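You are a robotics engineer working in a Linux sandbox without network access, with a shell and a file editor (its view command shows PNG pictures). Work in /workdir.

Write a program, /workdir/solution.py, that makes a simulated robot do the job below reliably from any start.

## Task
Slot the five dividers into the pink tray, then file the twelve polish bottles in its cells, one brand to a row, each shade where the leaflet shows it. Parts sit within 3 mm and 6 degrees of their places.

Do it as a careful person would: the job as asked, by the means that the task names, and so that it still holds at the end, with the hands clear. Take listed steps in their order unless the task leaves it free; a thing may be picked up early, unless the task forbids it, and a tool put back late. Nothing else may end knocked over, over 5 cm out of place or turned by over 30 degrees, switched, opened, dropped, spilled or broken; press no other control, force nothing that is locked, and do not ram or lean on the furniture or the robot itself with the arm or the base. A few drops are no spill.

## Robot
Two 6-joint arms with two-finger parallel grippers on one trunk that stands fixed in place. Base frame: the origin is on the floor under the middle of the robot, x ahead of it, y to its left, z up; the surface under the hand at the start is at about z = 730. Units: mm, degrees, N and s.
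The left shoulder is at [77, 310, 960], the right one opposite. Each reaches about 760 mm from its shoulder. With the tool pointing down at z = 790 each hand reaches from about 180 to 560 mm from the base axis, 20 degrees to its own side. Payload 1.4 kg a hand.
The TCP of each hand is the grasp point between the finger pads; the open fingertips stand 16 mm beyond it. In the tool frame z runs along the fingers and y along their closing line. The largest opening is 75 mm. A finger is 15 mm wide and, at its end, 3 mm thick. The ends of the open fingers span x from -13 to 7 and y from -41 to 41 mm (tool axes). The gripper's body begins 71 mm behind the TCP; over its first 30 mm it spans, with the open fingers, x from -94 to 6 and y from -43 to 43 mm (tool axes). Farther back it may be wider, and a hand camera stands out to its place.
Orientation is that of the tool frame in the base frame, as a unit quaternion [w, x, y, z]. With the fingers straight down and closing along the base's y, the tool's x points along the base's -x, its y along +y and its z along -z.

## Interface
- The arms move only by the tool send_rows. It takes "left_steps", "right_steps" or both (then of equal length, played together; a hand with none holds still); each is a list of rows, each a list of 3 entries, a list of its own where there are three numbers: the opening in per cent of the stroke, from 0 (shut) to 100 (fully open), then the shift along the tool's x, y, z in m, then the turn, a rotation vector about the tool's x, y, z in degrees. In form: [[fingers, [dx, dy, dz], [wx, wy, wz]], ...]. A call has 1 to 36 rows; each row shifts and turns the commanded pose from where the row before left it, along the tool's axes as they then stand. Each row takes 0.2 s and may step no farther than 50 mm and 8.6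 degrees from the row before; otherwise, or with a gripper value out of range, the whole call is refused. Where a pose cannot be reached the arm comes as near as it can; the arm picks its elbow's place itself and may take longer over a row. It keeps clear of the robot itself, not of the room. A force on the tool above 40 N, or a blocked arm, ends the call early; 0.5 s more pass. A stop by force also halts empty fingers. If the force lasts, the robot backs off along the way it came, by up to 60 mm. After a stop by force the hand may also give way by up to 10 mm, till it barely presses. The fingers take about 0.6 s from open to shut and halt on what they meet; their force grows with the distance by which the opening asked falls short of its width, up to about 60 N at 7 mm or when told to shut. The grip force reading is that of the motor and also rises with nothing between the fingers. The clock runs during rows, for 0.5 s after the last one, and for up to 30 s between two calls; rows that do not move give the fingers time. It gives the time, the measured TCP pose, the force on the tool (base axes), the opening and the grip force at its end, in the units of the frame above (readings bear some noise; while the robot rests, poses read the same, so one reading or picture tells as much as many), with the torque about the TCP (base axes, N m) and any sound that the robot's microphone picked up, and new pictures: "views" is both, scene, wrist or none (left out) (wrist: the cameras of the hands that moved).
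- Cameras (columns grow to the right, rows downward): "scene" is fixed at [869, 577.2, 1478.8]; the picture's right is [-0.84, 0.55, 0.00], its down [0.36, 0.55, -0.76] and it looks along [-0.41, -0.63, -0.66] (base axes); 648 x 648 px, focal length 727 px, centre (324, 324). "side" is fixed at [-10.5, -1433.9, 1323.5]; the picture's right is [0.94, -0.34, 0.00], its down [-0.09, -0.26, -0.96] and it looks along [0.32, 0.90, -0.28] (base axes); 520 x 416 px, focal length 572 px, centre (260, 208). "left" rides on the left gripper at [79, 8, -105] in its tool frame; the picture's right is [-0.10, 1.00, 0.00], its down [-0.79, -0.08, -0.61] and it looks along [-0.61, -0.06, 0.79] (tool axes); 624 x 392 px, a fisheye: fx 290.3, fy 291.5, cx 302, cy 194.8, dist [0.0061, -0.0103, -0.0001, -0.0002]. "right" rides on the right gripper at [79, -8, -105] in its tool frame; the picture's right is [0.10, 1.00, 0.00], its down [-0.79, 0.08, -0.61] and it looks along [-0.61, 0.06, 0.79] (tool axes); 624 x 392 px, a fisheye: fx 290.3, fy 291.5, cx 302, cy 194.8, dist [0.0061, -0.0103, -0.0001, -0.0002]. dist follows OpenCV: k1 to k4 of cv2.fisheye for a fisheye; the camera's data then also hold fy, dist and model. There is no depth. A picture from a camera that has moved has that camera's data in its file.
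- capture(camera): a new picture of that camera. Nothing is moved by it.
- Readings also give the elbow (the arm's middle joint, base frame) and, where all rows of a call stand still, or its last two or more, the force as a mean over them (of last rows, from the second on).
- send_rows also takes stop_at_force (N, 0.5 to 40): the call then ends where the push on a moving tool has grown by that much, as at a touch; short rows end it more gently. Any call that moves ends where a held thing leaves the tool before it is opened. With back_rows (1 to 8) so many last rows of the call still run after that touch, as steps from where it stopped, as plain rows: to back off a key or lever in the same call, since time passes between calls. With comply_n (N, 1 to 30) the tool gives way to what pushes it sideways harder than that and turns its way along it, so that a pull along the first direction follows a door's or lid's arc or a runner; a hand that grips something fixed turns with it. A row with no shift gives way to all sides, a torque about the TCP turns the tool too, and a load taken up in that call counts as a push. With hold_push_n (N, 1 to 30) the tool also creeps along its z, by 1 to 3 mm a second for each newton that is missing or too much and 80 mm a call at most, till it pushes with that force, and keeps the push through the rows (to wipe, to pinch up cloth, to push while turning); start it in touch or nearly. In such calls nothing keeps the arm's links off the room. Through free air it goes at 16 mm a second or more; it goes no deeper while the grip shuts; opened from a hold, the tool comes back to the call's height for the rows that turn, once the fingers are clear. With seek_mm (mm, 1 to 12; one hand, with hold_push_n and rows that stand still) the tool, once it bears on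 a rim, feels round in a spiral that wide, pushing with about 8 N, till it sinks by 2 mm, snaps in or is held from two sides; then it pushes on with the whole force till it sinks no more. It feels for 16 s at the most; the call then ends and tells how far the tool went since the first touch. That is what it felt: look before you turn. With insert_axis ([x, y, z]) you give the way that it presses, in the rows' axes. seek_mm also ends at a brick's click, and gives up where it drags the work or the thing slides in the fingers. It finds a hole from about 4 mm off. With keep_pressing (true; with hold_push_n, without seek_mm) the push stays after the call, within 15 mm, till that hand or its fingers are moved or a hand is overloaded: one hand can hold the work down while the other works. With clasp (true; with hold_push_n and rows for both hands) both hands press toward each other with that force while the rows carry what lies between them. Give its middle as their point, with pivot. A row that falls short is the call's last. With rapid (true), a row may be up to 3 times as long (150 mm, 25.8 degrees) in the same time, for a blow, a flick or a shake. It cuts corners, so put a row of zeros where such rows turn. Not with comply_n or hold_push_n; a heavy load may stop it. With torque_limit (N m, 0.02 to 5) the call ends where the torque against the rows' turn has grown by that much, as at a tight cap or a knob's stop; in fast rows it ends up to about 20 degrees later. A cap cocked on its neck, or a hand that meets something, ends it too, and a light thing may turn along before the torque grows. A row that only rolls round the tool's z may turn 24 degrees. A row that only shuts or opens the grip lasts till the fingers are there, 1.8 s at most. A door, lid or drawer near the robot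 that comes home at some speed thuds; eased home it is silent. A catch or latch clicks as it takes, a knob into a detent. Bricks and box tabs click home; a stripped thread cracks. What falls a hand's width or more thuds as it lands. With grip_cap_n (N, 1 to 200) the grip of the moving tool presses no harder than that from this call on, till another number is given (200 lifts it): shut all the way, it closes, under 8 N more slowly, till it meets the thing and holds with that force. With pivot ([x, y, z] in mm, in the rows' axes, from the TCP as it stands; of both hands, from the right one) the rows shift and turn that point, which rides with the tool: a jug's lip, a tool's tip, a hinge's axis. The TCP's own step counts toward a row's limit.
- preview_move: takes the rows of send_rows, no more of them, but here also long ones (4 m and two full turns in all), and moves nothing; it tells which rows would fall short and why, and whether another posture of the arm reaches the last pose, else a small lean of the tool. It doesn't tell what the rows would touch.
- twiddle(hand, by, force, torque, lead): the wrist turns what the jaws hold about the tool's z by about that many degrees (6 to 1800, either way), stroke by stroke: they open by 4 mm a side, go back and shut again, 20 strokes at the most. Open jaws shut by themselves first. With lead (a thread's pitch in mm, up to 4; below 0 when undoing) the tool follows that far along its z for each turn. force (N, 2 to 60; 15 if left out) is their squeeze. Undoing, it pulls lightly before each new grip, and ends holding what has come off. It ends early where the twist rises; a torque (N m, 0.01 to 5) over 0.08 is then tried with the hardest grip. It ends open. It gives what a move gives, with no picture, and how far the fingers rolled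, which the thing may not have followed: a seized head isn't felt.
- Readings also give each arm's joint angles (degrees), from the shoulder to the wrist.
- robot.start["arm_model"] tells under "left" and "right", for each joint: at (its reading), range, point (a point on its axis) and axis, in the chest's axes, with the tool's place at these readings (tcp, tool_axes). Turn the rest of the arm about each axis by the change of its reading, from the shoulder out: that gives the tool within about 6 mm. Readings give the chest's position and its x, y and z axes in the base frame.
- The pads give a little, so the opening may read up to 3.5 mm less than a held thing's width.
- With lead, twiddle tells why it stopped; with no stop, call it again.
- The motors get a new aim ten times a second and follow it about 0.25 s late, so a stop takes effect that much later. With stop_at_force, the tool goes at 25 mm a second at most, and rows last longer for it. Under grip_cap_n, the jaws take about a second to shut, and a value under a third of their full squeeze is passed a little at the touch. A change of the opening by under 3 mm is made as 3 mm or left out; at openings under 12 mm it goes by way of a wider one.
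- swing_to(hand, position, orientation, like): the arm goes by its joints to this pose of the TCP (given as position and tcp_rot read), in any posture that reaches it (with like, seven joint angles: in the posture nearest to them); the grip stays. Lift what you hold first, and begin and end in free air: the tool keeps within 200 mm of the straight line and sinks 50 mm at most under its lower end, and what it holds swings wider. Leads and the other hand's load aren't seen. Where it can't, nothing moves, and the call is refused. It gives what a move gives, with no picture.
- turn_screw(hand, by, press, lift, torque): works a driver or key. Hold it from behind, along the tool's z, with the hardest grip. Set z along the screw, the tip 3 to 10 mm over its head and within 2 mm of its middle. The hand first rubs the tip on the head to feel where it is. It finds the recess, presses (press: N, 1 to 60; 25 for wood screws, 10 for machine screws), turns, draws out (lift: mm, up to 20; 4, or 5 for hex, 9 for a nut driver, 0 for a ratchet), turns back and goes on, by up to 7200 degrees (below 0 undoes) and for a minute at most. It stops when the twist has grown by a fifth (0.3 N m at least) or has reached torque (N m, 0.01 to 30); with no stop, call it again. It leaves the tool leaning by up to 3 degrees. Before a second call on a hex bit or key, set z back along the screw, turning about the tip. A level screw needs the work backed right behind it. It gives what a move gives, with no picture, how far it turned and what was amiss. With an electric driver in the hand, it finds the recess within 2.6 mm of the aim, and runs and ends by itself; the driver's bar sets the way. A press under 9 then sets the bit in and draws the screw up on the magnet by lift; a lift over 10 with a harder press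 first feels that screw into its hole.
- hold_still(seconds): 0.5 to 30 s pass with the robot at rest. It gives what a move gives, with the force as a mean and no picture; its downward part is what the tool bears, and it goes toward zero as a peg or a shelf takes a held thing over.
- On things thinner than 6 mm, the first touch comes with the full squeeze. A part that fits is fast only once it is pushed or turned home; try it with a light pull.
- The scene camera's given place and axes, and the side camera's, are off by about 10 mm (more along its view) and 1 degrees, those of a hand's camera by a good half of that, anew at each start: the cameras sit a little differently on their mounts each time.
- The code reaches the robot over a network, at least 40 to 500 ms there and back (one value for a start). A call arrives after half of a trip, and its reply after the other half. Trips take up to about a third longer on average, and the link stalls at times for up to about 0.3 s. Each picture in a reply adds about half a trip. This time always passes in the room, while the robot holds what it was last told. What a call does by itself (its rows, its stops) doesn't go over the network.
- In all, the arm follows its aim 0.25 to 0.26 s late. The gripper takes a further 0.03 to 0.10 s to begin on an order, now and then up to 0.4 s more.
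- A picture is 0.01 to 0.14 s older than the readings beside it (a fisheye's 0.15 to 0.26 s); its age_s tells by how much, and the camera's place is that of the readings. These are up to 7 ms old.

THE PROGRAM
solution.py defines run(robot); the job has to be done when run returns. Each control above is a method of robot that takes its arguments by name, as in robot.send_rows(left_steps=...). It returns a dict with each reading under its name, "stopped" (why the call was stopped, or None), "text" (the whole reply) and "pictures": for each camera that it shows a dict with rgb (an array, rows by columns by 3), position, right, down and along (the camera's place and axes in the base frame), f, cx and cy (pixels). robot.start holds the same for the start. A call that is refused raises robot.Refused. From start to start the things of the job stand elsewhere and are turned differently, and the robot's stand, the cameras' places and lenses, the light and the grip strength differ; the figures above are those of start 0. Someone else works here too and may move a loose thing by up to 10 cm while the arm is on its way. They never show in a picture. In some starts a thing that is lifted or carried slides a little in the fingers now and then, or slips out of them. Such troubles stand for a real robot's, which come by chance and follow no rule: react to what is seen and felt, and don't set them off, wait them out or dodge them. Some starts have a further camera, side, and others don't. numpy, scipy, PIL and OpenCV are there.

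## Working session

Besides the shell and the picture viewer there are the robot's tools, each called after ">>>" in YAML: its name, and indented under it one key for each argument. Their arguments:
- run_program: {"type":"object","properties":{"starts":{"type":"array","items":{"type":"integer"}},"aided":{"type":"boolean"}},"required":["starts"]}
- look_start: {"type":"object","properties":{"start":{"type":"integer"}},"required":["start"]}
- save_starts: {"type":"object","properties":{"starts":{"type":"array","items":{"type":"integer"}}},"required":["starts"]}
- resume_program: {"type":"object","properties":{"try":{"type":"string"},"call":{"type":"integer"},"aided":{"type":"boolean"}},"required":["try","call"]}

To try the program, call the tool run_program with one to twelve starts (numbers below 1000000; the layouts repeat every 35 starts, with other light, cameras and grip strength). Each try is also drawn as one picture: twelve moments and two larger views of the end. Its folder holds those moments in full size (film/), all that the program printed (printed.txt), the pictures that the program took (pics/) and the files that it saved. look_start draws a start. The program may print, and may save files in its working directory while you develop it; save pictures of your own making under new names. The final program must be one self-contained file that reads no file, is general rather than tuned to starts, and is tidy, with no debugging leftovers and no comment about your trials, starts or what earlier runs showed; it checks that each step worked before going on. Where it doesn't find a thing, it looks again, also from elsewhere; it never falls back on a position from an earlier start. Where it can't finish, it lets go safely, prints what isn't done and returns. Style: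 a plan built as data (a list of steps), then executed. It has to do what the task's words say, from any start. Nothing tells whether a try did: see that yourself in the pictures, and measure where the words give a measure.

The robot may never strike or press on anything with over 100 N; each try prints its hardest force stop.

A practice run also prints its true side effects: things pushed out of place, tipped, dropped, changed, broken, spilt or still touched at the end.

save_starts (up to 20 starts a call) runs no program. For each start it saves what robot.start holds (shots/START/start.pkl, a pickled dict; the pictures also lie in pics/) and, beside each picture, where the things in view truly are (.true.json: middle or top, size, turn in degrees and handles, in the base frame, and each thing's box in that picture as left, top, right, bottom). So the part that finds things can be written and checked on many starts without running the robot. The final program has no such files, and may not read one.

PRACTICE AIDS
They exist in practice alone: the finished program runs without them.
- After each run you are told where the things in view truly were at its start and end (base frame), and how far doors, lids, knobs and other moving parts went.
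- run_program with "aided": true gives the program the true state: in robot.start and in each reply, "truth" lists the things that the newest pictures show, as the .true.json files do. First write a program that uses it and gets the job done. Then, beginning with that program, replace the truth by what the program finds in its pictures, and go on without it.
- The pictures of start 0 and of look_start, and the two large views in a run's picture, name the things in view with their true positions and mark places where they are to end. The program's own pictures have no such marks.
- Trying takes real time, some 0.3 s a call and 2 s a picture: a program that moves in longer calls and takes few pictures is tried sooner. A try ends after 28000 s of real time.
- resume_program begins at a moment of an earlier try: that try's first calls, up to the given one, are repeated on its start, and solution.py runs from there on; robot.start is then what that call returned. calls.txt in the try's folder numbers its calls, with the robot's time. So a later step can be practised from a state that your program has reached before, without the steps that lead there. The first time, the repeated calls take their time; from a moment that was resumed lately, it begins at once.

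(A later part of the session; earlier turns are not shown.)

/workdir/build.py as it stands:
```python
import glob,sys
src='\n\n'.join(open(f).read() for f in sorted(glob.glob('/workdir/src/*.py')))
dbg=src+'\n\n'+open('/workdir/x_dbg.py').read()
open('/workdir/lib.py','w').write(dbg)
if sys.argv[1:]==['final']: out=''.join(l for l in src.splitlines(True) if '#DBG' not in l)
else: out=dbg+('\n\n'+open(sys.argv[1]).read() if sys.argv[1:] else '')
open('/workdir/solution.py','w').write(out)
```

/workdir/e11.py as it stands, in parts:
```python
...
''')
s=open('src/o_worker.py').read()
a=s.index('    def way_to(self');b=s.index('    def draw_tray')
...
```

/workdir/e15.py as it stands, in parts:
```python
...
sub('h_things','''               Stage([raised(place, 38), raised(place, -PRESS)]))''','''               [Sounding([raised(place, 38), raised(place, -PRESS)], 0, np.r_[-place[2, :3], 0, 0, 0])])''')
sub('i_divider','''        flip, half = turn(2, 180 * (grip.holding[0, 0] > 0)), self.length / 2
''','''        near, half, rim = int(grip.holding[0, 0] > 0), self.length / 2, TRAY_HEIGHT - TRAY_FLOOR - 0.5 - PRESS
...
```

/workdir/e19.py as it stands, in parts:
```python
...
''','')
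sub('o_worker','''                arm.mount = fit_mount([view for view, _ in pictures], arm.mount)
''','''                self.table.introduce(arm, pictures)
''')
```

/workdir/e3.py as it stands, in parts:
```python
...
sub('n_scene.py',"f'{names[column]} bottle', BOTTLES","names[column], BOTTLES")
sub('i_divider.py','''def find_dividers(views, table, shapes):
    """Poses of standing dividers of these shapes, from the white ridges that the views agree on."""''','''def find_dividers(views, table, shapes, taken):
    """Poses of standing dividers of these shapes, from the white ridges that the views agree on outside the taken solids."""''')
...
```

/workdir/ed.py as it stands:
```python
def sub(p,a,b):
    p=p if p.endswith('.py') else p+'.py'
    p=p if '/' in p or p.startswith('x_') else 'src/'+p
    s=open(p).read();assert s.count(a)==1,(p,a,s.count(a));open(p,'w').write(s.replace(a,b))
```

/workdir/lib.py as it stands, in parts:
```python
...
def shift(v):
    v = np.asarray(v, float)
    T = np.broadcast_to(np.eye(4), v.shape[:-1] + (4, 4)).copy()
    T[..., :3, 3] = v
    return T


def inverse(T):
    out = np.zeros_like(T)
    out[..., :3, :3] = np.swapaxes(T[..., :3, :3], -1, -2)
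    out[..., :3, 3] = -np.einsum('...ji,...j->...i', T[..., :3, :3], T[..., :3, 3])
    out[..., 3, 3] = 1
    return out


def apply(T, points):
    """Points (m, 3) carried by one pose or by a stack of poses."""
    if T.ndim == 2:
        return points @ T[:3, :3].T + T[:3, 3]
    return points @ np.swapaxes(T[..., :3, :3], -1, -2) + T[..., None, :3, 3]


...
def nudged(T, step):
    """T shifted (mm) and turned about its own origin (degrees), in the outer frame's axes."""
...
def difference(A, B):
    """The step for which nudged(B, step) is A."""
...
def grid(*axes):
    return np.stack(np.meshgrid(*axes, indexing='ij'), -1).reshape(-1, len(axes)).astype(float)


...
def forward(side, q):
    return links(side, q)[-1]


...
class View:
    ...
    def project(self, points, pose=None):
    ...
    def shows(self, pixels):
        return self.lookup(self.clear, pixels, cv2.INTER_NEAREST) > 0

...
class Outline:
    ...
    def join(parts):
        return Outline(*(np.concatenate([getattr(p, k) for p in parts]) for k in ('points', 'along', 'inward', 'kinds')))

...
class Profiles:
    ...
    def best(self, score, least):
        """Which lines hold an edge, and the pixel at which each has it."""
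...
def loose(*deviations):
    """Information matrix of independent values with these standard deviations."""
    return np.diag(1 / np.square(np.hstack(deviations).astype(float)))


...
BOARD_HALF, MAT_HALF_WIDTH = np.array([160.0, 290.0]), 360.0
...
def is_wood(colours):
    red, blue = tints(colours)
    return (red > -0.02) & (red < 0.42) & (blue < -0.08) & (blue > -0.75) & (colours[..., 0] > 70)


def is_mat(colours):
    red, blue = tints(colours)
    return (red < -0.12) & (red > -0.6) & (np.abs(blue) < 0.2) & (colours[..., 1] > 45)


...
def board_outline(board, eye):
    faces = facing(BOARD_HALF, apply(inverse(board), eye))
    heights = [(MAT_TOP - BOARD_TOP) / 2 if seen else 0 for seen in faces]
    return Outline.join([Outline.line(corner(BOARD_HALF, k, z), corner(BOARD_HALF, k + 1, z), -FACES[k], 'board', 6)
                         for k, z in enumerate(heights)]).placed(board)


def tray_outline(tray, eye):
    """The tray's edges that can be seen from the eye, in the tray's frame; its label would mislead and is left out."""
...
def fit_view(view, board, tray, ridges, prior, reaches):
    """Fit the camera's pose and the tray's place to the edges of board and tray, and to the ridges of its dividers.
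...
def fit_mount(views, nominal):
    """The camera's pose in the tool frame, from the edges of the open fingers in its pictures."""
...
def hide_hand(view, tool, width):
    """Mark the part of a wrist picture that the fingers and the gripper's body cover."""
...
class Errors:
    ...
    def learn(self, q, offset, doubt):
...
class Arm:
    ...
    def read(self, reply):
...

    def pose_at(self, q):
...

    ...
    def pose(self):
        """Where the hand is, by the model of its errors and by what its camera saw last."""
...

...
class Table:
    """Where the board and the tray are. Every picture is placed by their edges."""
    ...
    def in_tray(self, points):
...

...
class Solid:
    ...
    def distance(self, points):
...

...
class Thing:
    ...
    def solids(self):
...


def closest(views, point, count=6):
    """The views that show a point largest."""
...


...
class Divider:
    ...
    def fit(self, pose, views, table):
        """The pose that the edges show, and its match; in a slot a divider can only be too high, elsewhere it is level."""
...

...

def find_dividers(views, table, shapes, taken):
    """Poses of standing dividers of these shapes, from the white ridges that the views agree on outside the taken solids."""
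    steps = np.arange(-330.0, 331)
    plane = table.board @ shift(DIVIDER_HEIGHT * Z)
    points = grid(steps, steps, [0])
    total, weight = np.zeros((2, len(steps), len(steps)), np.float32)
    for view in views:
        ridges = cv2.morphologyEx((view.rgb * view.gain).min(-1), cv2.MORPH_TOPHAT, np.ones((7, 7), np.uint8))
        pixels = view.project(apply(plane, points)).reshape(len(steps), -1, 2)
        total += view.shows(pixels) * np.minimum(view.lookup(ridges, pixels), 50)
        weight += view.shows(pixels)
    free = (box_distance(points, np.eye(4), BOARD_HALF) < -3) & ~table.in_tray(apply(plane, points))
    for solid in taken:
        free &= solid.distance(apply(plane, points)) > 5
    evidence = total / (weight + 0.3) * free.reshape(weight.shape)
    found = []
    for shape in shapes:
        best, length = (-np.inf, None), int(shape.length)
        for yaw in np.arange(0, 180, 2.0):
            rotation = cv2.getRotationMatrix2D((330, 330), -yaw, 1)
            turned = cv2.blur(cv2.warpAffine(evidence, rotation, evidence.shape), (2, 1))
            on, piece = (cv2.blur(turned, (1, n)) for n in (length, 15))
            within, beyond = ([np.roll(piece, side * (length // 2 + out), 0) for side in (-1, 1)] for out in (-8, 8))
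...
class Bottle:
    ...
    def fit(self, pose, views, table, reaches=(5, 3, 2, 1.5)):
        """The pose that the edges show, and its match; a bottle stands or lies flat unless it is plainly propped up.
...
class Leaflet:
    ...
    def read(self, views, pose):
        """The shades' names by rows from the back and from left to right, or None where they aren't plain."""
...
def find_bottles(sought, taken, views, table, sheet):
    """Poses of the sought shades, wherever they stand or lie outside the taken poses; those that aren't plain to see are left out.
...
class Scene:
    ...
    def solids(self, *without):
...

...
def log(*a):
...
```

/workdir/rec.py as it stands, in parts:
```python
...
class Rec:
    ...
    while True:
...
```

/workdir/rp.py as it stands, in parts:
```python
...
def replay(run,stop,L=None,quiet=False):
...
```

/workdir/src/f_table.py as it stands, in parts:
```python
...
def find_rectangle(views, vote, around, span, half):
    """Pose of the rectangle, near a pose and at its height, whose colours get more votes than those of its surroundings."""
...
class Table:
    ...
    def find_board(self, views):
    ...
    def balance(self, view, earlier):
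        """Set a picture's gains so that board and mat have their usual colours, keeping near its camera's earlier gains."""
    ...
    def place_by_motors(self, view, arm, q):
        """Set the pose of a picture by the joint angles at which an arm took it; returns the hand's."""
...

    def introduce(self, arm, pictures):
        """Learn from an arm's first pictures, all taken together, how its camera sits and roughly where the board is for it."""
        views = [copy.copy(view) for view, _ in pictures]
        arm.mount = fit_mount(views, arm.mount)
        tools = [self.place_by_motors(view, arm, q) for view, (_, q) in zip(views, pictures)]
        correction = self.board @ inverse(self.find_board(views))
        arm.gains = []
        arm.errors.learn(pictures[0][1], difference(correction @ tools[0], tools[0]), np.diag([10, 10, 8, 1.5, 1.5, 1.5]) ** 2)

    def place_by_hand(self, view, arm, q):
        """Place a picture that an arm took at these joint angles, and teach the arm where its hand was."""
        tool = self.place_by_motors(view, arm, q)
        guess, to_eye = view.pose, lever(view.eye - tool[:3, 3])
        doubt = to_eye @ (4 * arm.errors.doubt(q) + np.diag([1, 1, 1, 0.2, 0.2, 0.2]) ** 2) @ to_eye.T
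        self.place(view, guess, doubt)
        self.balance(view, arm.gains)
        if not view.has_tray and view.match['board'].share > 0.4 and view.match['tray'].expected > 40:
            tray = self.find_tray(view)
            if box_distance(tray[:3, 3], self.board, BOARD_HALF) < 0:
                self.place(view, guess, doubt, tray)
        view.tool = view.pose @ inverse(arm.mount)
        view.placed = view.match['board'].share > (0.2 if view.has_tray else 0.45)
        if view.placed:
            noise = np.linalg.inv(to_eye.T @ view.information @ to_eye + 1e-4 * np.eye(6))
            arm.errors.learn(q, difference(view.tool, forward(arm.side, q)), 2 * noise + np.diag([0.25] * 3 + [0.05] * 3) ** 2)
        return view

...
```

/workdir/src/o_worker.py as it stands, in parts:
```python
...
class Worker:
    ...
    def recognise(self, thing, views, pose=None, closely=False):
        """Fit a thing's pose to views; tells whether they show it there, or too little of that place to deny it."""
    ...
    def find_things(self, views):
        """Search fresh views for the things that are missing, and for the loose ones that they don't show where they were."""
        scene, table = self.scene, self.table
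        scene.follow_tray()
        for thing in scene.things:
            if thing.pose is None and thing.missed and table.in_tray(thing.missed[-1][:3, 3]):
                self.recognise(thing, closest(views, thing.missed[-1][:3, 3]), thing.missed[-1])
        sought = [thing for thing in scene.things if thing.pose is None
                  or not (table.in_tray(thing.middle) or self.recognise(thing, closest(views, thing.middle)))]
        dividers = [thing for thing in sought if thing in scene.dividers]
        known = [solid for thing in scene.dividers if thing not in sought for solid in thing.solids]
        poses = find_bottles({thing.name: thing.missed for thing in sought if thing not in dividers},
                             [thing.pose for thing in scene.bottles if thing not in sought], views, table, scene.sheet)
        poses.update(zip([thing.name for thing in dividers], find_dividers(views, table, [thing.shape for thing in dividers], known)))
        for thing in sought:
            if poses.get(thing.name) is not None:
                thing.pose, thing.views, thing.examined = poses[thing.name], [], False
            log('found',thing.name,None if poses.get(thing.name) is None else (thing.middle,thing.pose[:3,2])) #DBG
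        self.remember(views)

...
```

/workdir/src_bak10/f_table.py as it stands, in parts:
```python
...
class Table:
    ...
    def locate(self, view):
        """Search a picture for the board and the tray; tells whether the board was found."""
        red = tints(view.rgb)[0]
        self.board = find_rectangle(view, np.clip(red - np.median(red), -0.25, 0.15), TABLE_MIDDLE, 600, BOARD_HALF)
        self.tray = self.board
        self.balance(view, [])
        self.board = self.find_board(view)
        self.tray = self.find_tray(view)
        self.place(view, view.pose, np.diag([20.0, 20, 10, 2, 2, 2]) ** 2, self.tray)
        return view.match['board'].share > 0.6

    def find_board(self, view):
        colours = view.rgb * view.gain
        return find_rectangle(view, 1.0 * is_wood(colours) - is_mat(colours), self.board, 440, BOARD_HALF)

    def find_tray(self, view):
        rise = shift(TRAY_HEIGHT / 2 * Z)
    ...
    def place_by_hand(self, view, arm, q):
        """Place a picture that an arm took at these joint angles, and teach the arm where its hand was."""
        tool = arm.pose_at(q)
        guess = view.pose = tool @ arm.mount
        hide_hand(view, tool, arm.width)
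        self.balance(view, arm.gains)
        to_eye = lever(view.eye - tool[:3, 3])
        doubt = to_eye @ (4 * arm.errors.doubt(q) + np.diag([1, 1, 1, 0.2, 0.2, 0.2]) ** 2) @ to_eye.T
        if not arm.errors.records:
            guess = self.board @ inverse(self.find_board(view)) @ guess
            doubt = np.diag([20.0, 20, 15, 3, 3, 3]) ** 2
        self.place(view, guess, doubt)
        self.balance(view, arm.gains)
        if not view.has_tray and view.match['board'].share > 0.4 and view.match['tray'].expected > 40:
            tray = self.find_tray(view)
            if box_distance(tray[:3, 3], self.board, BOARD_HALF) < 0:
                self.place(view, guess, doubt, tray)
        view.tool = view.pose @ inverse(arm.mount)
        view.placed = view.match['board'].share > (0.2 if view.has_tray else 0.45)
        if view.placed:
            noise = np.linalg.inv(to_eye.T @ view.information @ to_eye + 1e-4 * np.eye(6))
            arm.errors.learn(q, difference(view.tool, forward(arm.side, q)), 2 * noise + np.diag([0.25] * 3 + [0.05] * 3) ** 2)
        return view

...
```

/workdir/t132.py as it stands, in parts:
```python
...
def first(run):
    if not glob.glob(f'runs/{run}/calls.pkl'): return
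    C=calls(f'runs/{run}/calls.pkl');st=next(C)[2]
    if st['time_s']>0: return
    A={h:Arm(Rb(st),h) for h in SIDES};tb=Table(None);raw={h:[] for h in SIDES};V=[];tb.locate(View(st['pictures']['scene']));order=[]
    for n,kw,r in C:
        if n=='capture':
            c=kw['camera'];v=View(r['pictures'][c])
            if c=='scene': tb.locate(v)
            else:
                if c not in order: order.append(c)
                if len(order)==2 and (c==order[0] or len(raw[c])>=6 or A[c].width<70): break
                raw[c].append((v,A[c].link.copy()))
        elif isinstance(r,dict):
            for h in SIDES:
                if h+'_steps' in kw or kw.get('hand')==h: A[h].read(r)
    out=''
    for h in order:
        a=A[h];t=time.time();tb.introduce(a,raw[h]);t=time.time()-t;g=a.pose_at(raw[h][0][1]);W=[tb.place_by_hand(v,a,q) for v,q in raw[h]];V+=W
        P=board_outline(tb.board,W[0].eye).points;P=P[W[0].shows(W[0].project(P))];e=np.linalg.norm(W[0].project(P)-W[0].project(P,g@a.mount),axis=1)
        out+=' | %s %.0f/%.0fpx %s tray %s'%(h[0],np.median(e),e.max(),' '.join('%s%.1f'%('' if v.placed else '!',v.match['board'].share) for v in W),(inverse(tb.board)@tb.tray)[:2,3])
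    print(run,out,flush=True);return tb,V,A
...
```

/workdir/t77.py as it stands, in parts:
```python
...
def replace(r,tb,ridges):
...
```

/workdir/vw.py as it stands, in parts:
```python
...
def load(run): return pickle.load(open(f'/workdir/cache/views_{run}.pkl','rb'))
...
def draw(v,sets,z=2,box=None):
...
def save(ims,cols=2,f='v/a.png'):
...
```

```bash
cd /workdir; export OMP_NUM_THREADS=1 OPENBLAS_NUM_THREADS=1; python3 - <<'E'
from ed import sub
s=open('src/f_table.py').read()
a=s.index('    def introduce(');b=s.index('    def place_by_hand(')
s=s[:a]+'''    def introduce(self, arm, pictures):
        """Learn from an arm's first pictures how its camera sits, and from the one that matches the board best where its hand was."""
        views, fits = {copy.copy(view): q for view, q in pictures}, []
        arm.mount = fit_mount(views, arm.mount)
        for view, q in views.items():
            self.place_by_motors(view, arm, q)
        rough, outline = self.find_board(views), board_outline(self.board, arm.pose[:3, 3]).points
        for view in sorted(views, key=lambda view: -view.shows(view.project(apply(rough @ inverse(self.board), outline))).sum())[:2]:
            for guess in self.board @ shift(grid([-25, 0, 25], [-50, -25, 0, 25, 50], [0])) @ inverse(rough) @ view.pose:
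                view.pose = guess
                x, _, match = fit_view(view, self.board, self.tray, [], loose(20, 20, 15, 4, 4, 4, 9, 9, 4), np.geomspace(40, 2, 7))
                fits.append((match['board'].found, views[view], nudged(guess, x[:6]) @ inverse(arm.mount)))
        _, q, tool = max(fits, key=lambda fit: fit[0])
        self.fits=fits #DBG
        arm.errors.learn(q, difference(tool, forward(arm.side, q)), np.diag([3, 3, 3, 0.6, 0.6, 0.6]) ** 2)
        arm.gains = []

'''+s[b:]
open('src/f_table.py','w').write(s)
s=open('t132.py').read()
s=s.replace("out+=' | %s %.0f/%.0fpx %s tray %s'%(h[0],","best=max(tb.fits,key=lambda f:f[0]);same=[f for f in tb.fits if f[1] is best[1]];ok=[np.linalg.norm(difference(f[2],best[2])[:3])<8 for f in same]\n        out+=' | %s %.0fs n%d %d/%d %.0f/%.0fpx %s %s'%(h[0],t,sum(ok),best[0],max([f[0] for f,o in zip(same,ok) if not o],default=0),")
s=s.replace("' '.join('%s%.1f'%('' if v.placed else '!',v.match['board'].share) for v in W),(inverse(tb.board)@tb.tray)[:2,3])","''.join('%s%d'%('' if v.placed else '!',10*v.match['board'].share) for v in W),(inverse(tb.board)@tb.tray)[:2,3].round().astype(int))")
open('t132.py','w').write(s)
E
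python3 build.py; L=$(ls runs | awk -F_ '$1>=17 && $1!=21 && $1!=22 && $1!=23 && $1!=24 && $1!=27'); A=$(echo "$L" | awk 'NR%2==0'); B=$(echo "$L" | awk 'NR%2==1'); (python3 t132.py $A > o1.txt 2>&1 &  python3 t132.py $B > o2.txt 2>&1; wait); cat o1.txt o2.txt | sort | sed 's/  */ /g;s/_start/_/'
```

```text
017_2 | l 3s n15 212/0 1/1px 88887 [60 0] | r 3s n15 144/0 7/8px 48877 [61 -1]
017_6 | l 3s n15 192/0 0/1px 78744 [61 1] | r 3s n15 212/0 0/1px 77854 [61 -1]
018_0 | l 3s n15 193/0 0/0px 77766 [58 2] | r 3s n15 165/0 1/1px 67764 [61 0]
018_1 | l 3s n15 217/0 0/0px 88788 [60 0] | r 3s n15 202/0 1/1px 76776 [60 0]
018_10 | l 3s n15 183/0 1/1px 68778 [60 0] | r 3s n15 225/0 1/1px 88777 [61 1]
018_12 | l 3s n15 231/0 0/1px 85887 [60 1] | r 3s n15 209/0 0/0px 76576 [60 0]
018_13 | l 3s n15 206/0 0/0px 78774 [61 1] | r 3s n15 204/0 1/1px 78877 [60 0]
018_19 | l 3s n15 201/0 1/1px 78887 [60 0] | r 3s n15 221/0 0/0px 76878 [61 0]
018_20 | l 3s n15 207/0 0/1px 78785 [60 0] | r 3s n15 200/0 0/0px 77877 [60 0]
018_21 | l 3s n15 215/0 0/0px 78786 [61 0] | r 3s n15 208/0 1/1px 75576 [59 2]
018_27 | l 3s n15 205/0 0/1px 77477 [60 -1] | r 3s n15 199/0 0/1px 77878 [60 0]
018_3 | l 3s n15 139/0 1/3px 48877 [60 0] | r 3s n15 199/0 0/1px 87786 [60 1]
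018_5 | l 3s n12 238/161 0/0px 88888 [60 0] | r 3s n15 189/0 1/1px 78977 [60 0]
018_7 | l 3s n15 207/0 0/0px 88776 [60 0] | r 3s n15 186/0 0/0px 78877 [60 0]
019_29 | l 3s n15 212/0 0/0px 87785 [60 0] | r 3s n15 192/0 0/0px 77676 [60 0]
019_30 | l 3s n15 212/0 1/1px 78877 [60 0] | r 3s n15 182/0 1/1px 78878 [61 2]
019_32 | l 3s n15 193/0 1/1px 78887 [60 0] | r 3s n15 201/0 1/1px 77787 [60 0]
020_11 | l 3s n15 202/0 3/3px 787786 [61 1] | r 3s n15 197/0 2/4px 878866 [60 -1]
020_14 | l 3s n15 215/0 4/5px 888886 [60 1] | r 3s n15 210/0 1/2px 878878 [61 0]
020_16 | l 3s n15 212/0 5/6px 787786 [61 0] | r 3s n15 214/0 3/4px 787777 [61 0]
020_17 | l 3s n15 165/0 5/7px 767676 [60 1] | r 3s n15 192/0 3/4px 876774 [60 0]
020_23 | l 3s n15 238/0 2/2px 787787 [60 -1] | r 3s n15 203/0 2/3px 879887 [60 -1]
020_25 | l 3s n15 182/0 2/2px 878888 [60 0] | r 3s n15 167/0 3/7px 667885 [60 0]
020_26 | l 3s n15 127/0 5/8px 837786 [60 0] | r 3s n15 221/0 4/8px 888878 [60 0]
020_33 | l 3s n15 227/0 4/6px 888888 [60 0] | r 3s n15 190/0 2/3px 878877 [60 0]
020_34 | l 3s n15 193/0 3/5px 888787 [61 0] | r 3s n15 215/0 3/3px 678884 [61 -1]
020_4 | l 3s n15 218/0 5/7px 686676 [60 0] | r 3s n15 198/0 1/2px 778775 [60 1]
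020_8 | l 3s n15 217/0 3/5px 777777 [60 1] | r 3s n15 196/0 1/1px 87877!3 [61 0]
020_9 | l 3s n15 214/0 3/3px 888786 [60 0] | r 3s n15 209/0 3/4px 777776 [60 0]
026_0 | l 3s n15 197/0 5/8px 878877 [60 1] | r 3s n15 172/0 2/3px 667785 [61 1]
026_1 | l 3s n15 209/0 4/4px 677777 [60 0] | r 3s n15 200/0 3/5px 678878 [60 -1]
026_12 | l 3s n15 230/0 4/4px 487787 [60 1] | r 3s n15 199/0 2/4px 477768 [60 -1]
026_19 | l 3s n15 196/0 4/7px 678877 [60 0] | r 3s n15 224/0 2/3px 678777 [61 0]
026_5 | l 3s n15 238/0 3/4px 888777 [60 1] | r 3s n15 181/0 2/3px 568868 [60 0]
026_8 | l 3s n15 205/0 4/6px 577777 [61 0] | r 3s n15 196/0 1/2px 878774 [60 0]
028_365 | l 3s n15 206/0 3/4px 778776 [60 1] | r 3s n15 195/0 2/2px 778777 [60 1]
028_368 | l 3s n15 197/0 3/4px 678878 [60 0] | r 3s n15 201/0 2/2px 778777 [60 -1]
028_372 | l 3s n15 200/0 3/5px 888877 [60 0] | r 3s n15 202/0 4/5px 675776 [61 -1]
028_374 | l 3s n15 172/0 4/4px 467766 [61 0] | r 3s n15 192/0 5/8px 777776 [60 -1]
028_378 | l 3s n15 212/0 6/12px 677456 [60 0] | r 3s n15 154/0 2/4px 564676 [60 0]
028_381 | l 3s n15 180/0 3/6px 568876 [60 0] | r 3s n15 184/0 3/4px 877857 [61 -2]
030_352 | l 3s n15 189/0 4/6px 567878 [60 0] | r 3s n15 116/0 8/11px 538877 [60 0]
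030_353 | l 3s n15 126/0 3/3px 848867 [61 1] | r 3s n15 137/0 2/2px 648776 [60 0]
030_354 | l 3s n15 204/0 5/7px 776676 [61 0] | r 3s n15 208/0 2/3px 577766 [60 0]
030_355 | l 3s n15 231/0 3/3px 788888 [60 1] | r 3s n15 188/0 2/3px 668968 [60 0]
030_368 | l 3s n15 212/0 2/3px 888888 [60 0] | r 3s n15 203/0 2/2px 678776 [60 -1]
030_381 | l 3s n15 182/0 4/6px 568877 [60 0] | r 3s n15 183/0 3/5px 777857 [60 -1]
031_355 | l 3s n15 230/0 3/3px 788888 [60 1] | r 3s n15 185/0 2/3px 768968 [60 0]
031_357 | l 3s n15 223/0 3/4px 678777 [61 0] | r 3s n15 218/0 2/4px 777877 [60 0]
031_359 | l 3s n15 227/0 1/3px 577767 [60 0] | r 3s n15 195/0 1/2px 777776 [61 0]
031_360 | l 3s n15 165/0 2/3px 657766 [61 0] | r 3s n15 196/0 3/3px 878877 [61 0]
031_361 | l 3s n15 217/0 1/2px 477767 [60 1] | r 3s n15 203/0 1/2px 878878 [61 0]
031_368 | l 3s n15 199/0 3/3px 678878 [60 0] | r 3s n15 200/0 1/2px 678777 [61 -1]
032_362 | l 3s n15 213/0 2/3px 788786 [60 -1] | r 3s n15 189/0 3/4px 679767 [60 0]
032_363 | l 3s n15 211/0 1/2px 777787 [60 0] | r 3s n15 177/0 4/4px 767878 [61 -1]
032_364 | l 3s n15 199/0 3/4px 678888 [60 0] | r 3s n15 189/0 2/3px 868868 [60 0]
032_366 | l 3s n15 195/0 5/7px 667776 [60 0] | r 3s n15 185/0 3/4px 778776 [60 1]
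032_367 | l 3s n6 115/112 12/31px !36!0!0!3!3 [59 -1] | r 3s n15 170/0 6/7px 566765 [60 -1]
032_369 | l 3s n15 221/0 2/4px 578878 [60 0] | r 3s n15 222/0 3/5px 578777 [60 -1]
```

```bash
cd /workdir; export OMP_NUM_THREADS=1 OPENBLAS_NUM_THREADS=1; cat > t134.py <<'E'
import sys,numpy as np,t132,lib,vw,cv2
from lib import *
tb,V,A=t132.first('032_start367')
np.set_printoptions(precision=2)
ims=[]
for v in V[:6]:
    print(v.gain,v.match['board']);ims.append(vw.draw(v,[(board_outline(tb.board,v.eye).points,(255,0,0)),(apply(v.tray,tray_outline(v.tray,v.eye).points),(0,0,255))],1))
print(np.exp(A['left'].gains))
for r in vw.load('032_start367')[:6]: print(r['gain'])
print(A['left'].mount,vw.load('032_start367')[0]['mount'])
vw.save(ims,3)
E
python3 t134.py
```

```text
032_start367  | l 3s n6 115/112 12/31px !36!0!0!3!3 [59 -1] | r 3s n15 170/0 6/7px 566765 [60 -1]
[1.07 1.09 1.  ] Match(found=np.int64(70), expected=np.int64(179))
[1.18 1.23 1.12] Match(found=np.int64(53), expected=np.int64(75))
[1.13 1.17 1.04] Match(found=np.int64(1), expected=np.int64(194))
[1.08 1.13 1.05] Match(found=np.int64(10), expected=np.int64(267))
[1.11 1.17 1.09] Match(found=np.int64(97), expected=np.int64(268))
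[1.22 1.24 1.17] Match(found=np.int64(110), expected=np.int64(283))
[[1.07 1.09 0.99]
 [1.07 1.09 1.01]
 [1.16 1.23 1.11]
 [1.16 1.23 1.14]
 [1.07 1.14 1.02]
 [1.16 1.16 1.03]
 [1.06 1.1  1.06]
 [1.07 1.11 1.07]
 [1.3  1.33 1.23]
 [1.11 1.16 1.11]
 [1.38 1.5  1.4 ]
 [1.2  1.24 1.19]]
[1.03 1.13 1.18]
[0.99 1.09 1.15]
[0.92 1.01 1.07]
[0.98 1.06 1.14]
[0.9  0.97 1.05]
[0.9  0.97 1.05]
[[  -0.09   -0.78   -0.61   76.65]
 [   1.     -0.07   -0.05   11.59]
 [  -0.01   -0.62    0.79 -103.76]
 [   0.      0.      0.      1.  ]] [[  -0.09   -0.78   -0.61   76.65]
 [   1.     -0.07   -0.05   11.59]
 [  -0.01   -0.62    0.79 -103.76]
 [   0.      0.      0.      1.  ]]
```

View /workdir/v/a.png

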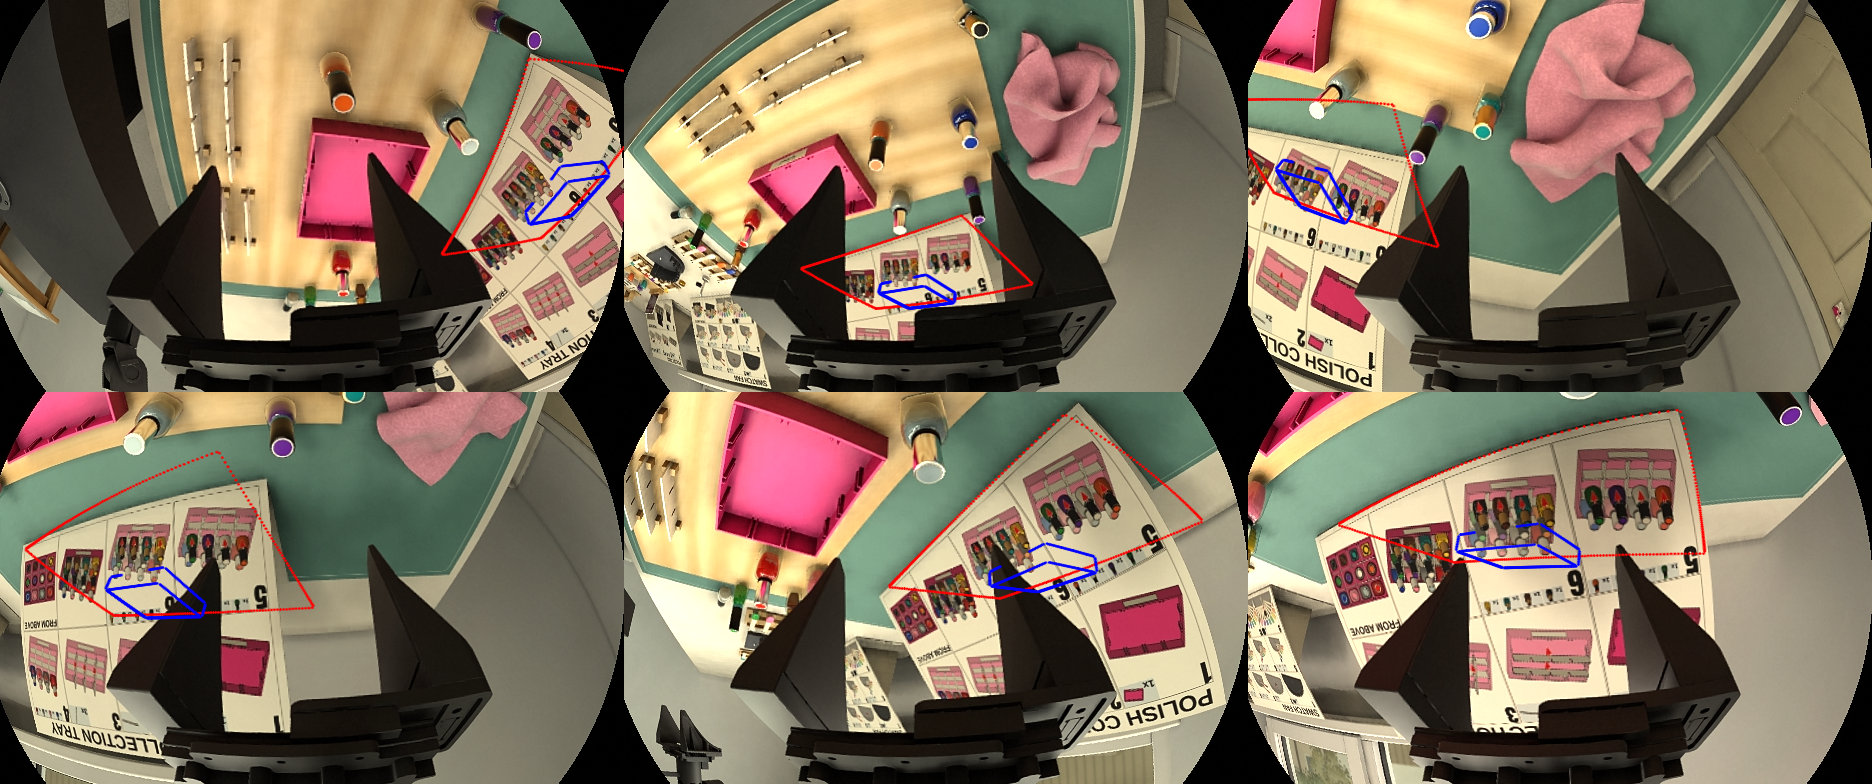

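```bash
cd /workdir; export OMP_NUM_THREADS=1 OPENBLAS_NUM_THREADS=1; cp src_bak10/f_table.py src/f_table.py; python3 - <<'E'
from ed import sub
sub('f_table','''        self.board = self.find_board(view)
''','''        colours = view.rgb * view.gain
        self.board = find_rectangle(view, 1.0 * is_wood(colours) - is_mat(colours), self.board, 440, BOARD_HALF)
''')
sub('f_table','''    def find_board(self, view):
        colours = view.rgb * view.gain
        return find_rectangle(view, 1.0 * is_wood(colours) - is_mat(colours), self.board, 440, BOARD_HALF)

''','')
sub('f_table','''        if not arm.errors.records:
            guess = self.board @ inverse(self.find_board(view)) @ guess
            doubt = np.diag([20.0, 20, 15, 3, 3, 3]) ** 2
''','')
sub('f_table','''    def place_by_hand(self, view, arm, q):
''','''    def introduce(self, arm, pictures):
        """Learn from an arm's first pictures how its camera sits, and from the best of many matches of the board where its hand was."""
        arm.mount = fit_mount([view for view, _ in pictures], arm.mount)
        for view, q in pictures:
            view.pose = arm.pose_at(q) @ arm.mount
            hide_hand(view, arm.pose_at(q), arm.width)
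        edges, steps, fits = board_outline(self.board, arm.pose[:3, 3]).points, np.arange(-90, 91, 45), []
        for view, q in sorted(pictures, key=lambda picture: -picture[0].shows(picture[0].project(edges)).sum())[:2]:
            for guess in shift(grid(steps, steps, [0])) @ view.pose:
                view.pose = guess
                self.balance(view, [])
                x, _, match = fit_view(view, self.board, self.tray, [], loose(20, 20, 15, 4, 4, 4, 9, 9, 4), np.geomspace(40, 2, 7))
                fits.append((match['board'].found, q, nudged(guess, x[:6]) @ inverse(arm.mount)))
        _, q, tool = max(fits, key=lambda fit: fit[0])
        self.fits=fits #DBG
        arm.errors.learn(q, difference(tool, forward(arm.side, q)), np.diag([3, 3, 3, 0.6, 0.6, 0.6]) ** 2)

    def place_by_hand(self, view, arm, q):
''')
sub('f_table','''        arm.mount = fit_mount([view for view, _ in pictures], arm.mount)
        for view''','''        pictures = [(copy.copy(view), q) for view, q in pictures]
        arm.mount = fit_mount([view for view, _ in pictures], arm.mount)
        for view''')
E
python3 build.py; L=$(ls runs | awk -F_ '$1>=17 && $1!=21 && $1!=22 && $1!=23 && $1!=24 && $1!=27'); A=$(echo "$L" | awk 'NR%2==0'); B=$(echo "$L" | awk 'NR%2==1'); (python3 t132.py $A > o1.txt 2>&1 &  python3 t132.py $B > o2.txt 2>&1; wait); cat o1.txt o2.txt | sort | sed 's/  */ /g;s/_start/_/;s/ [0-9]s / /g;s/px//g'
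```

```text
017_2 | l n22 213/175 1/1 88887 [60 0] | r n19 147/82 7/8 48877 [61 -1]
017_6 | l n17 193/163 1/1 78744 [61 1] | r n24 215/153 0/1 77854 [61 -1]
018_0 | l n17 195/158 0/0 77766 [58 2] | r n15 165/122 1/1 67764 [61 0]
018_1 | l n21 218/173 0/0 88788 [60 0] | r n19 207/157 1/1 76776 [60 0]
018_10 | l n18 185/162 1/1 68778 [60 0] | r n22 227/171 1/1 88777 [61 1]
018_12 | l n20 234/152 0/1 85887 [60 1] | r n21 213/154 0/0 76576 [60 0]
018_13 | l n20 210/151 0/0 78774 [61 1] | r n25 207/0 1/1 78877 [60 0]
018_19 | l n12 202/153 0/1 78887 [60 0] | r n22 222/150 0/0 76878 [61 0]
018_20 | l n21 208/139 0/1 78785 [60 0] | r n24 201/15 0/0 77877 [60 0]
018_21 | l n20 218/167 0/0 88786 [61 0] | r n16 211/159 1/1 75576 [59 2]
018_27 | l n21 207/146 0/1 77577 [60 -1] | r n18 200/146 0/1 77878 [60 0]
018_3 | l n18 139/35 1/3 48877 [60 0] | r n19 210/171 1/1 87786 [60 1]
018_5 | l n20 240/159 0/0 88888 [60 0] | r n22 190/138 1/1 78977 [60 0]
018_7 | l n17 211/175 0/1 88776 [60 0] | r n18 186/65 0/1 78877 [60 0]
019_29 | l n22 213/156 0/0 87785 [60 0] | r n21 199/149 0/0 77676 [60 0]
019_30 | l n17 212/180 1/1 78877 [60 0] | r n16 183/127 1/1 78878 [61 2]
019_32 | l n19 195/156 1/2 78887 [60 0] | r n20 201/135 1/1 77787 [60 0]
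020_11 | l n22 203/17 3/4 787786 [61 1] | r n20 205/106 2/4 878866 [60 -1]
020_14 | l n20 218/78 4/5 888886 [60 1] | r n25 214/0 1/2 878878 [61 0]
020_16 | l n16 212/175 5/6 787786 [61 0] | r n15 215/156 3/4 787777 [61 0]
020_17 | l n18 190/98 5/7 767676 [60 1] | r n25 192/0 3/4 876774 [60 0]
020_23 | l n18 238/195 2/2 787787 [60 -1] | r n19 209/151 2/3 879887 [60 -1]
020_25 | l n18 185/154 2/3 878888 [60 0] | r n15 170/133 3/7 667885 [60 0]
020_26 | l n14 127/32 5/8 837786 [60 0] | r n16 222/142 4/7 888878 [60 0]
020_33 | l n20 228/152 4/6 888888 [60 0] | r n20 191/123 2/3 878877 [60 0]
020_34 | l n17 195/70 3/6 888787 [61 0] | r n22 224/170 3/3 678884 [61 -1]
020_4 | l n19 221/182 5/7 686676 [60 0] | r n23 200/151 1/3 778775 [60 1]
020_8 | l n19 220/133 4/5 777777 [60 1] | r n24 199/83 1/1 87877!4 [61 0]
020_9 | l n19 217/165 4/6 888786 [60 0] | r n20 213/108 4/5 777776 [60 0]
026_0 | l n17 198/160 5/8 878877 [60 1] | r n15 174/129 2/3 667785 [61 1]
026_1 | l n22 209/135 4/4 677777 [60 0] | r n18 205/166 3/5 678878 [60 -1]
026_12 | l n19 232/177 4/4 487787 [60 1] | r n23 202/147 3/5 477768 [60 -1]
026_19 | l n16 196/145 4/7 678877 [60 0] | r n20 225/152 2/4 678777 [61 0]
026_5 | l n21 239/190 3/4 888777 [60 1] | r n19 183/125 2/3 568868 [60 0]
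026_8 | l n19 208/122 4/6 577777 [61 0] | r n24 199/83 1/2 878774 [60 0]
028_365 | l n20 209/158 3/4 778776 [60 1] | r n17 195/146 2/3 778777 [60 1]
028_368 | l n17 199/160 3/4 678878 [60 0] | r n20 207/168 3/3 678777 [61 -1]
028_372 | l n15 201/142 3/5 888877 [60 0] | r n19 203/77 4/5 675776 [61 -1]
028_374 | l n17 175/146 4/4 467766 [61 0] | r n21 196/132 5/8 777776 [60 -1]
028_378 | l n15 212/159 6/12 677456 [60 0] | r n15 171/137 2/5 664676 [60 1]
028_381 | l n20 181/121 4/6 568876 [60 0] | r n19 184/140 3/4 877857 [61 -2]
030_352 | l n20 189/138 2/4 567878 [61 0] | r n16 113/110 5/9 538887 [60 1]
030_353 | l n18 211/114 4/4 848866 [61 1] | r n1 160/149 9/14 548776 [60 0]
030_354 | l n23 204/83 5/7 776676 [61 0] | r n23 209/98 3/3 577766 [60 0]
030_355 | l n22 233/103 3/3 788888 [60 1] | r n22 190/144 2/3 668968 [60 0]
030_368 | l n19 215/175 2/3 888888 [60 0] | r n19 205/163 2/2 678776 [61 -1]
030_381 | l n21 183/123 4/6 568877 [60 0] | r n19 185/142 3/5 777857 [60 -1]
031_355 | l n21 231/194 3/3 788888 [60 1] | r n22 188/146 2/3 768968 [60 0]
031_357 | l n21 223/156 3/4 678777 [61 0] | r n21 223/127 2/4 778877 [60 0]
031_359 | l n19 229/100 1/3 577767 [60 0] | r n24 198/144 1/2 777776 [61 0]
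031_360 | l n20 167/137 2/3 657766 [61 0] | r n20 198/145 3/3 878877 [61 0]
031_361 | l n22 218/177 1/2 477767 [60 1] | r n17 207/139 1/1 878878 [61 0]
031_368 | l n19 202/153 3/3 678878 [60 0] | r n20 203/163 1/2 778777 [61 -1]
032_362 | l n23 214/68 2/3 788786 [60 -1] | r n22 193/123 3/4 679767 [60 0]
032_363 | l n23 211/97 1/2 777787 [60 0] | r n22 179/131 3/4 667878 [61 -1]
032_364 | l n20 200/169 3/4 678888 [60 0] | r n21 195/67 2/3 868868 [60 0]
032_366 | l n15 198/161 5/7 567776 [60 0] | r n18 187/157 3/4 778776 [60 1]
032_367 | l n19 190/91 3/4 786777 [61 2] | r n18 170/144 5/7 566765 [60 -1]
032_369 | l n19 222/171 2/4 578878 [60 0] | r n20 223/159 4/6 578777 [60 -1]
```

```bash
cd /workdir; export OMP_NUM_THREADS=1 OPENBLAS_NUM_THREADS=1
cat > t134.py <<'E'
import sys,numpy as np,t132,lib,vw,cv2
from lib import *
ims=[]
for run in sys.argv[1:]:
    tb,V,A=t132.first(run)
    best=max(tb.fits,key=lambda f:f[0])
    for f in sorted(tb.fits,key=lambda f:-f[0])[:8]: print(f[0],f[1] is best[1],difference(f[2],A['right'].pose_at(f[1])))
    for v in V[6:8]:
        ims.append(vw.draw(v,[(board_outline(tb.board,v.eye).points,(255,0,0)),(apply(v.tray,tray_outline(v.tray,v.eye).points),(0,0,255))],1))
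vw.save(ims,2)
E
python3 t134.py 030_start353 030_start352
```

```text
030_start353  | l 4s n18 211/114 4/4px 848866 [61  1] | r 4s n1 160/149 9/14px 548776 [60  0]
160 True [-11.  -9.   1.   0.  -0.  -0.]
149 True [-13.   4.   2.  -1.  -1.  -0.]
139 False [ 1. -0. -0. -0.  0.  0.]
138 False [ 0. -0.  0. -0.  0. -0.]
138 False [ 1. -0. -0. -0.  0.  0.]
138 False [ 1. -0. -0. -0.  0.  0.]
138 False [ 1. -0. -0. -0.  0.  0.]
138 False [ 1. -0. -0. -0.  0.  0.]
030_start352  | l 4s n20 189/138 2/4px 567878 [61  0] | r 4s n16 113/110 5/9px 538887 [60  1]
113 True [-7.  2.  1. -0. -1. -0.]
110 True [-4.  1.  0. -0. -0. -0.]
110 True [-4.  0. -0. -0. -0. -0.]
110 True [-3.  1.  0. -0. -0. -0.]
110 True [-1. -0. -0.  0. -0.  0.]
110 True [ 1. -1. -1.  0. -0.  0.]
109 True [-2. -0. -0.  0. -0.  0.]
109 True [-2. -0. -0.  0. -0.  0.]
```

View /workdir/v/a.png

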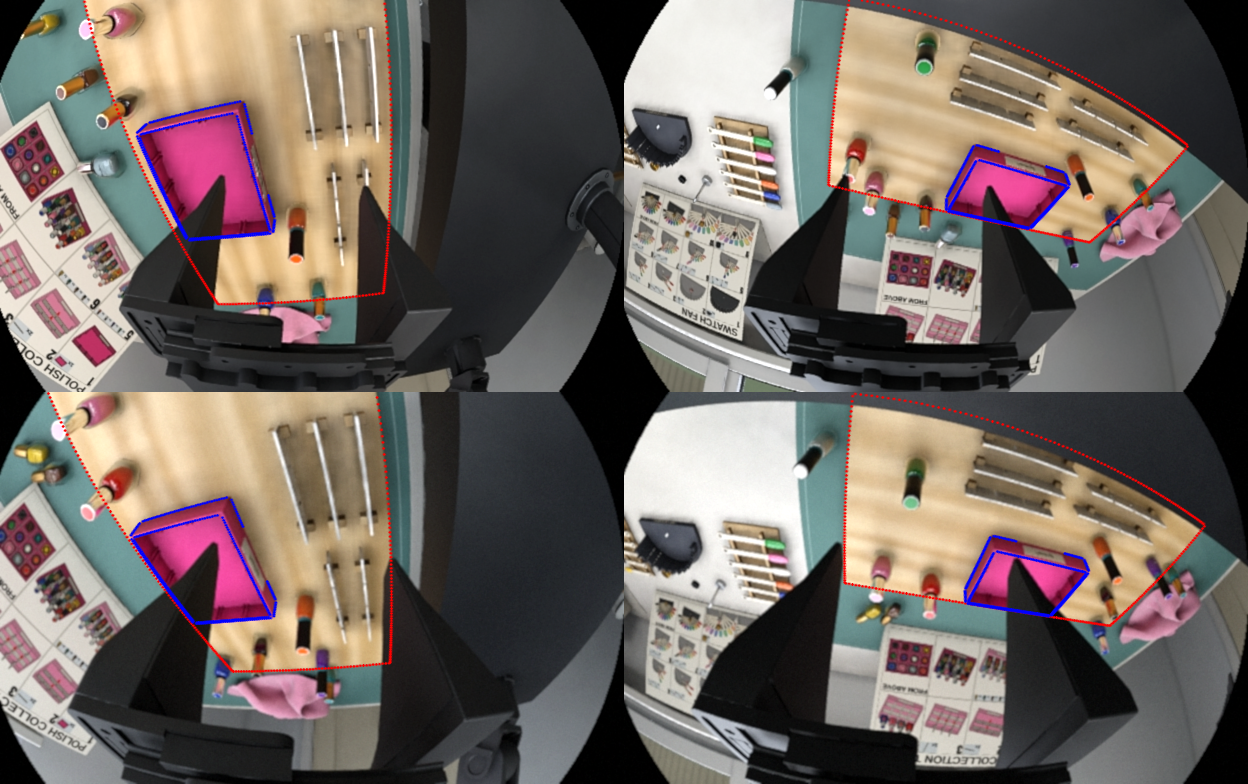

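```bash
cd /workdir; export OMP_NUM_THREADS=1 OPENBLAS_NUM_THREADS=1; cat > e20.py <<'E'
from ed import sub
sub('o_worker','''        """Search fresh views for the things that are missing, and for the loose ones that they don't show where they were."""''',
'''        """Search fresh views for the loose dividers, and for the bottles that are missing or aren't shown where they were."""''')
s=open('src/o_worker.py').read()
a=s.index('        sought = [thing for thing in scene.things if thing.pose is None');b=s.index("            log('found'")
s=s[:a]+'''        loose_things = [thing for thing in scene.things if thing.pose is None or not table.in_tray(thing.middle)]
        dividers = [thing for thing in loose_things if thing in scene.dividers]
        bottles = [thing for thing in loose_things if thing in scene.bottles
                   and (thing.pose is None or not self.recognise(thing, closest(views, thing.middle)))]
        poses = find_bottles({thing.name: thing.missed for thing in bottles},
                             [thing.pose for thing in scene.bottles if thing not in bottles], views, table, scene.sheet)
        poses.update(zip([thing.name for thing in dividers], find_dividers(views, table, [thing.shape for thing in dividers])))
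        for thing in scene.things:
            if thing.name in poses:
                thing.pose, thing.views, thing.examined = poses[thing.name], [], False
            if thing in dividers+bottles: #DBG
    '''+s[b:]
open('src/o_worker.py','w').write(s)
sub('i_divider','''def find_dividers(views, table, shapes, taken):
    """Poses of standing dividers of these shapes, from the white ridges that the views agree on outside the taken solids."""''',
'''def find_dividers(views, table, shapes):
    """Poses of standing dividers of these shapes, the longest first, from the white ridges that the views agree on."""''')
sub('i_divider','''    for solid in taken:
        free &= solid.distance(apply(plane, points)) > 5
''','')
E
python3 e20.py; python3 build.py; grep -n "log('found'" -B4 -A2 src/o_worker.py; python3 - <<'E'
import rp
w=rp.replay('032_start367',28)
E
```

```text
115-        for thing in scene.things:
116-            if thing.name in poses:
117-                thing.pose, thing.views, thing.examined = poses[thing.name], [], False
118-            if thing in dividers+bottles: #DBG
119:                log('found',thing.name,None if poses.get(thing.name) is None else (thing.middle,thing.pose[:3,2])) #DBG
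120-        self.remember(views)
121-
28 found long divider 1 (array([318.3,  37.3, 749. ]), array([-0., -0.,  1.]))
28 found long divider 2 (array([281.2,  39.3, 749. ]), array([-0., -0.,  1.]))
28 found short divider 1 (array([ 325.5, -133.5,  749. ]), array([-0., -0.,  1.]))
28 found short divider 2 (array([ 259.5, -129.8,  749. ]), array([-0., -0.,  1.]))
28 found short divider 3 (array([ 292.5, -131.7,  749. ]), array([0., 0., 1.]))
28 found red (array([ 466.5, -201.4,  776. ]), array([-0., -0.,  1.]))
28 found grey (array([538.7,  64.7, 776. ]), array([-0.,  0.,  1.]))
28 found pink (array([ 542.7, -219.2,  776. ]), array([-0., -0.,  1.]))
28 found blue (array([437.5, 195.7, 776. ]), array([ 0., -0.,  1.]))
28 found orange (array([419.2,  91.4, 778. ]), array([-0., -0.,  1.]))
28 found white (array([ 391.6, -403. ,  738.1]), array([-0.2, -1. , -0.1]))
28 found purple (array([559. , 171.7, 778. ]), array([-0., -0.,  1.]))
28 found green (array([ 427.8, -331.1,  778. ]), array([0., 0., 1.]))
28 found yellow (array([ 584.1, -322.7,  766. ]), array([-0.,  0.,  1.]))
28 found teal (array([524.1, 222.2, 772. ]), array([-0., -0.,  1.]))
28 found brown (array([ 521.7, -309.9,  772. ]), array([-0.,  0.,  1.]))
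28 found black (array([327.3, 240.8, 771.2]), array([-0.,  0.,  1.]))
28 MOVE long divider 1 right 1.2 grip [-22.8   0.   28. ] [ 0.1  0.  -1. ] to [482.5 -57.1 740. ] [0. 0. 1.]
```

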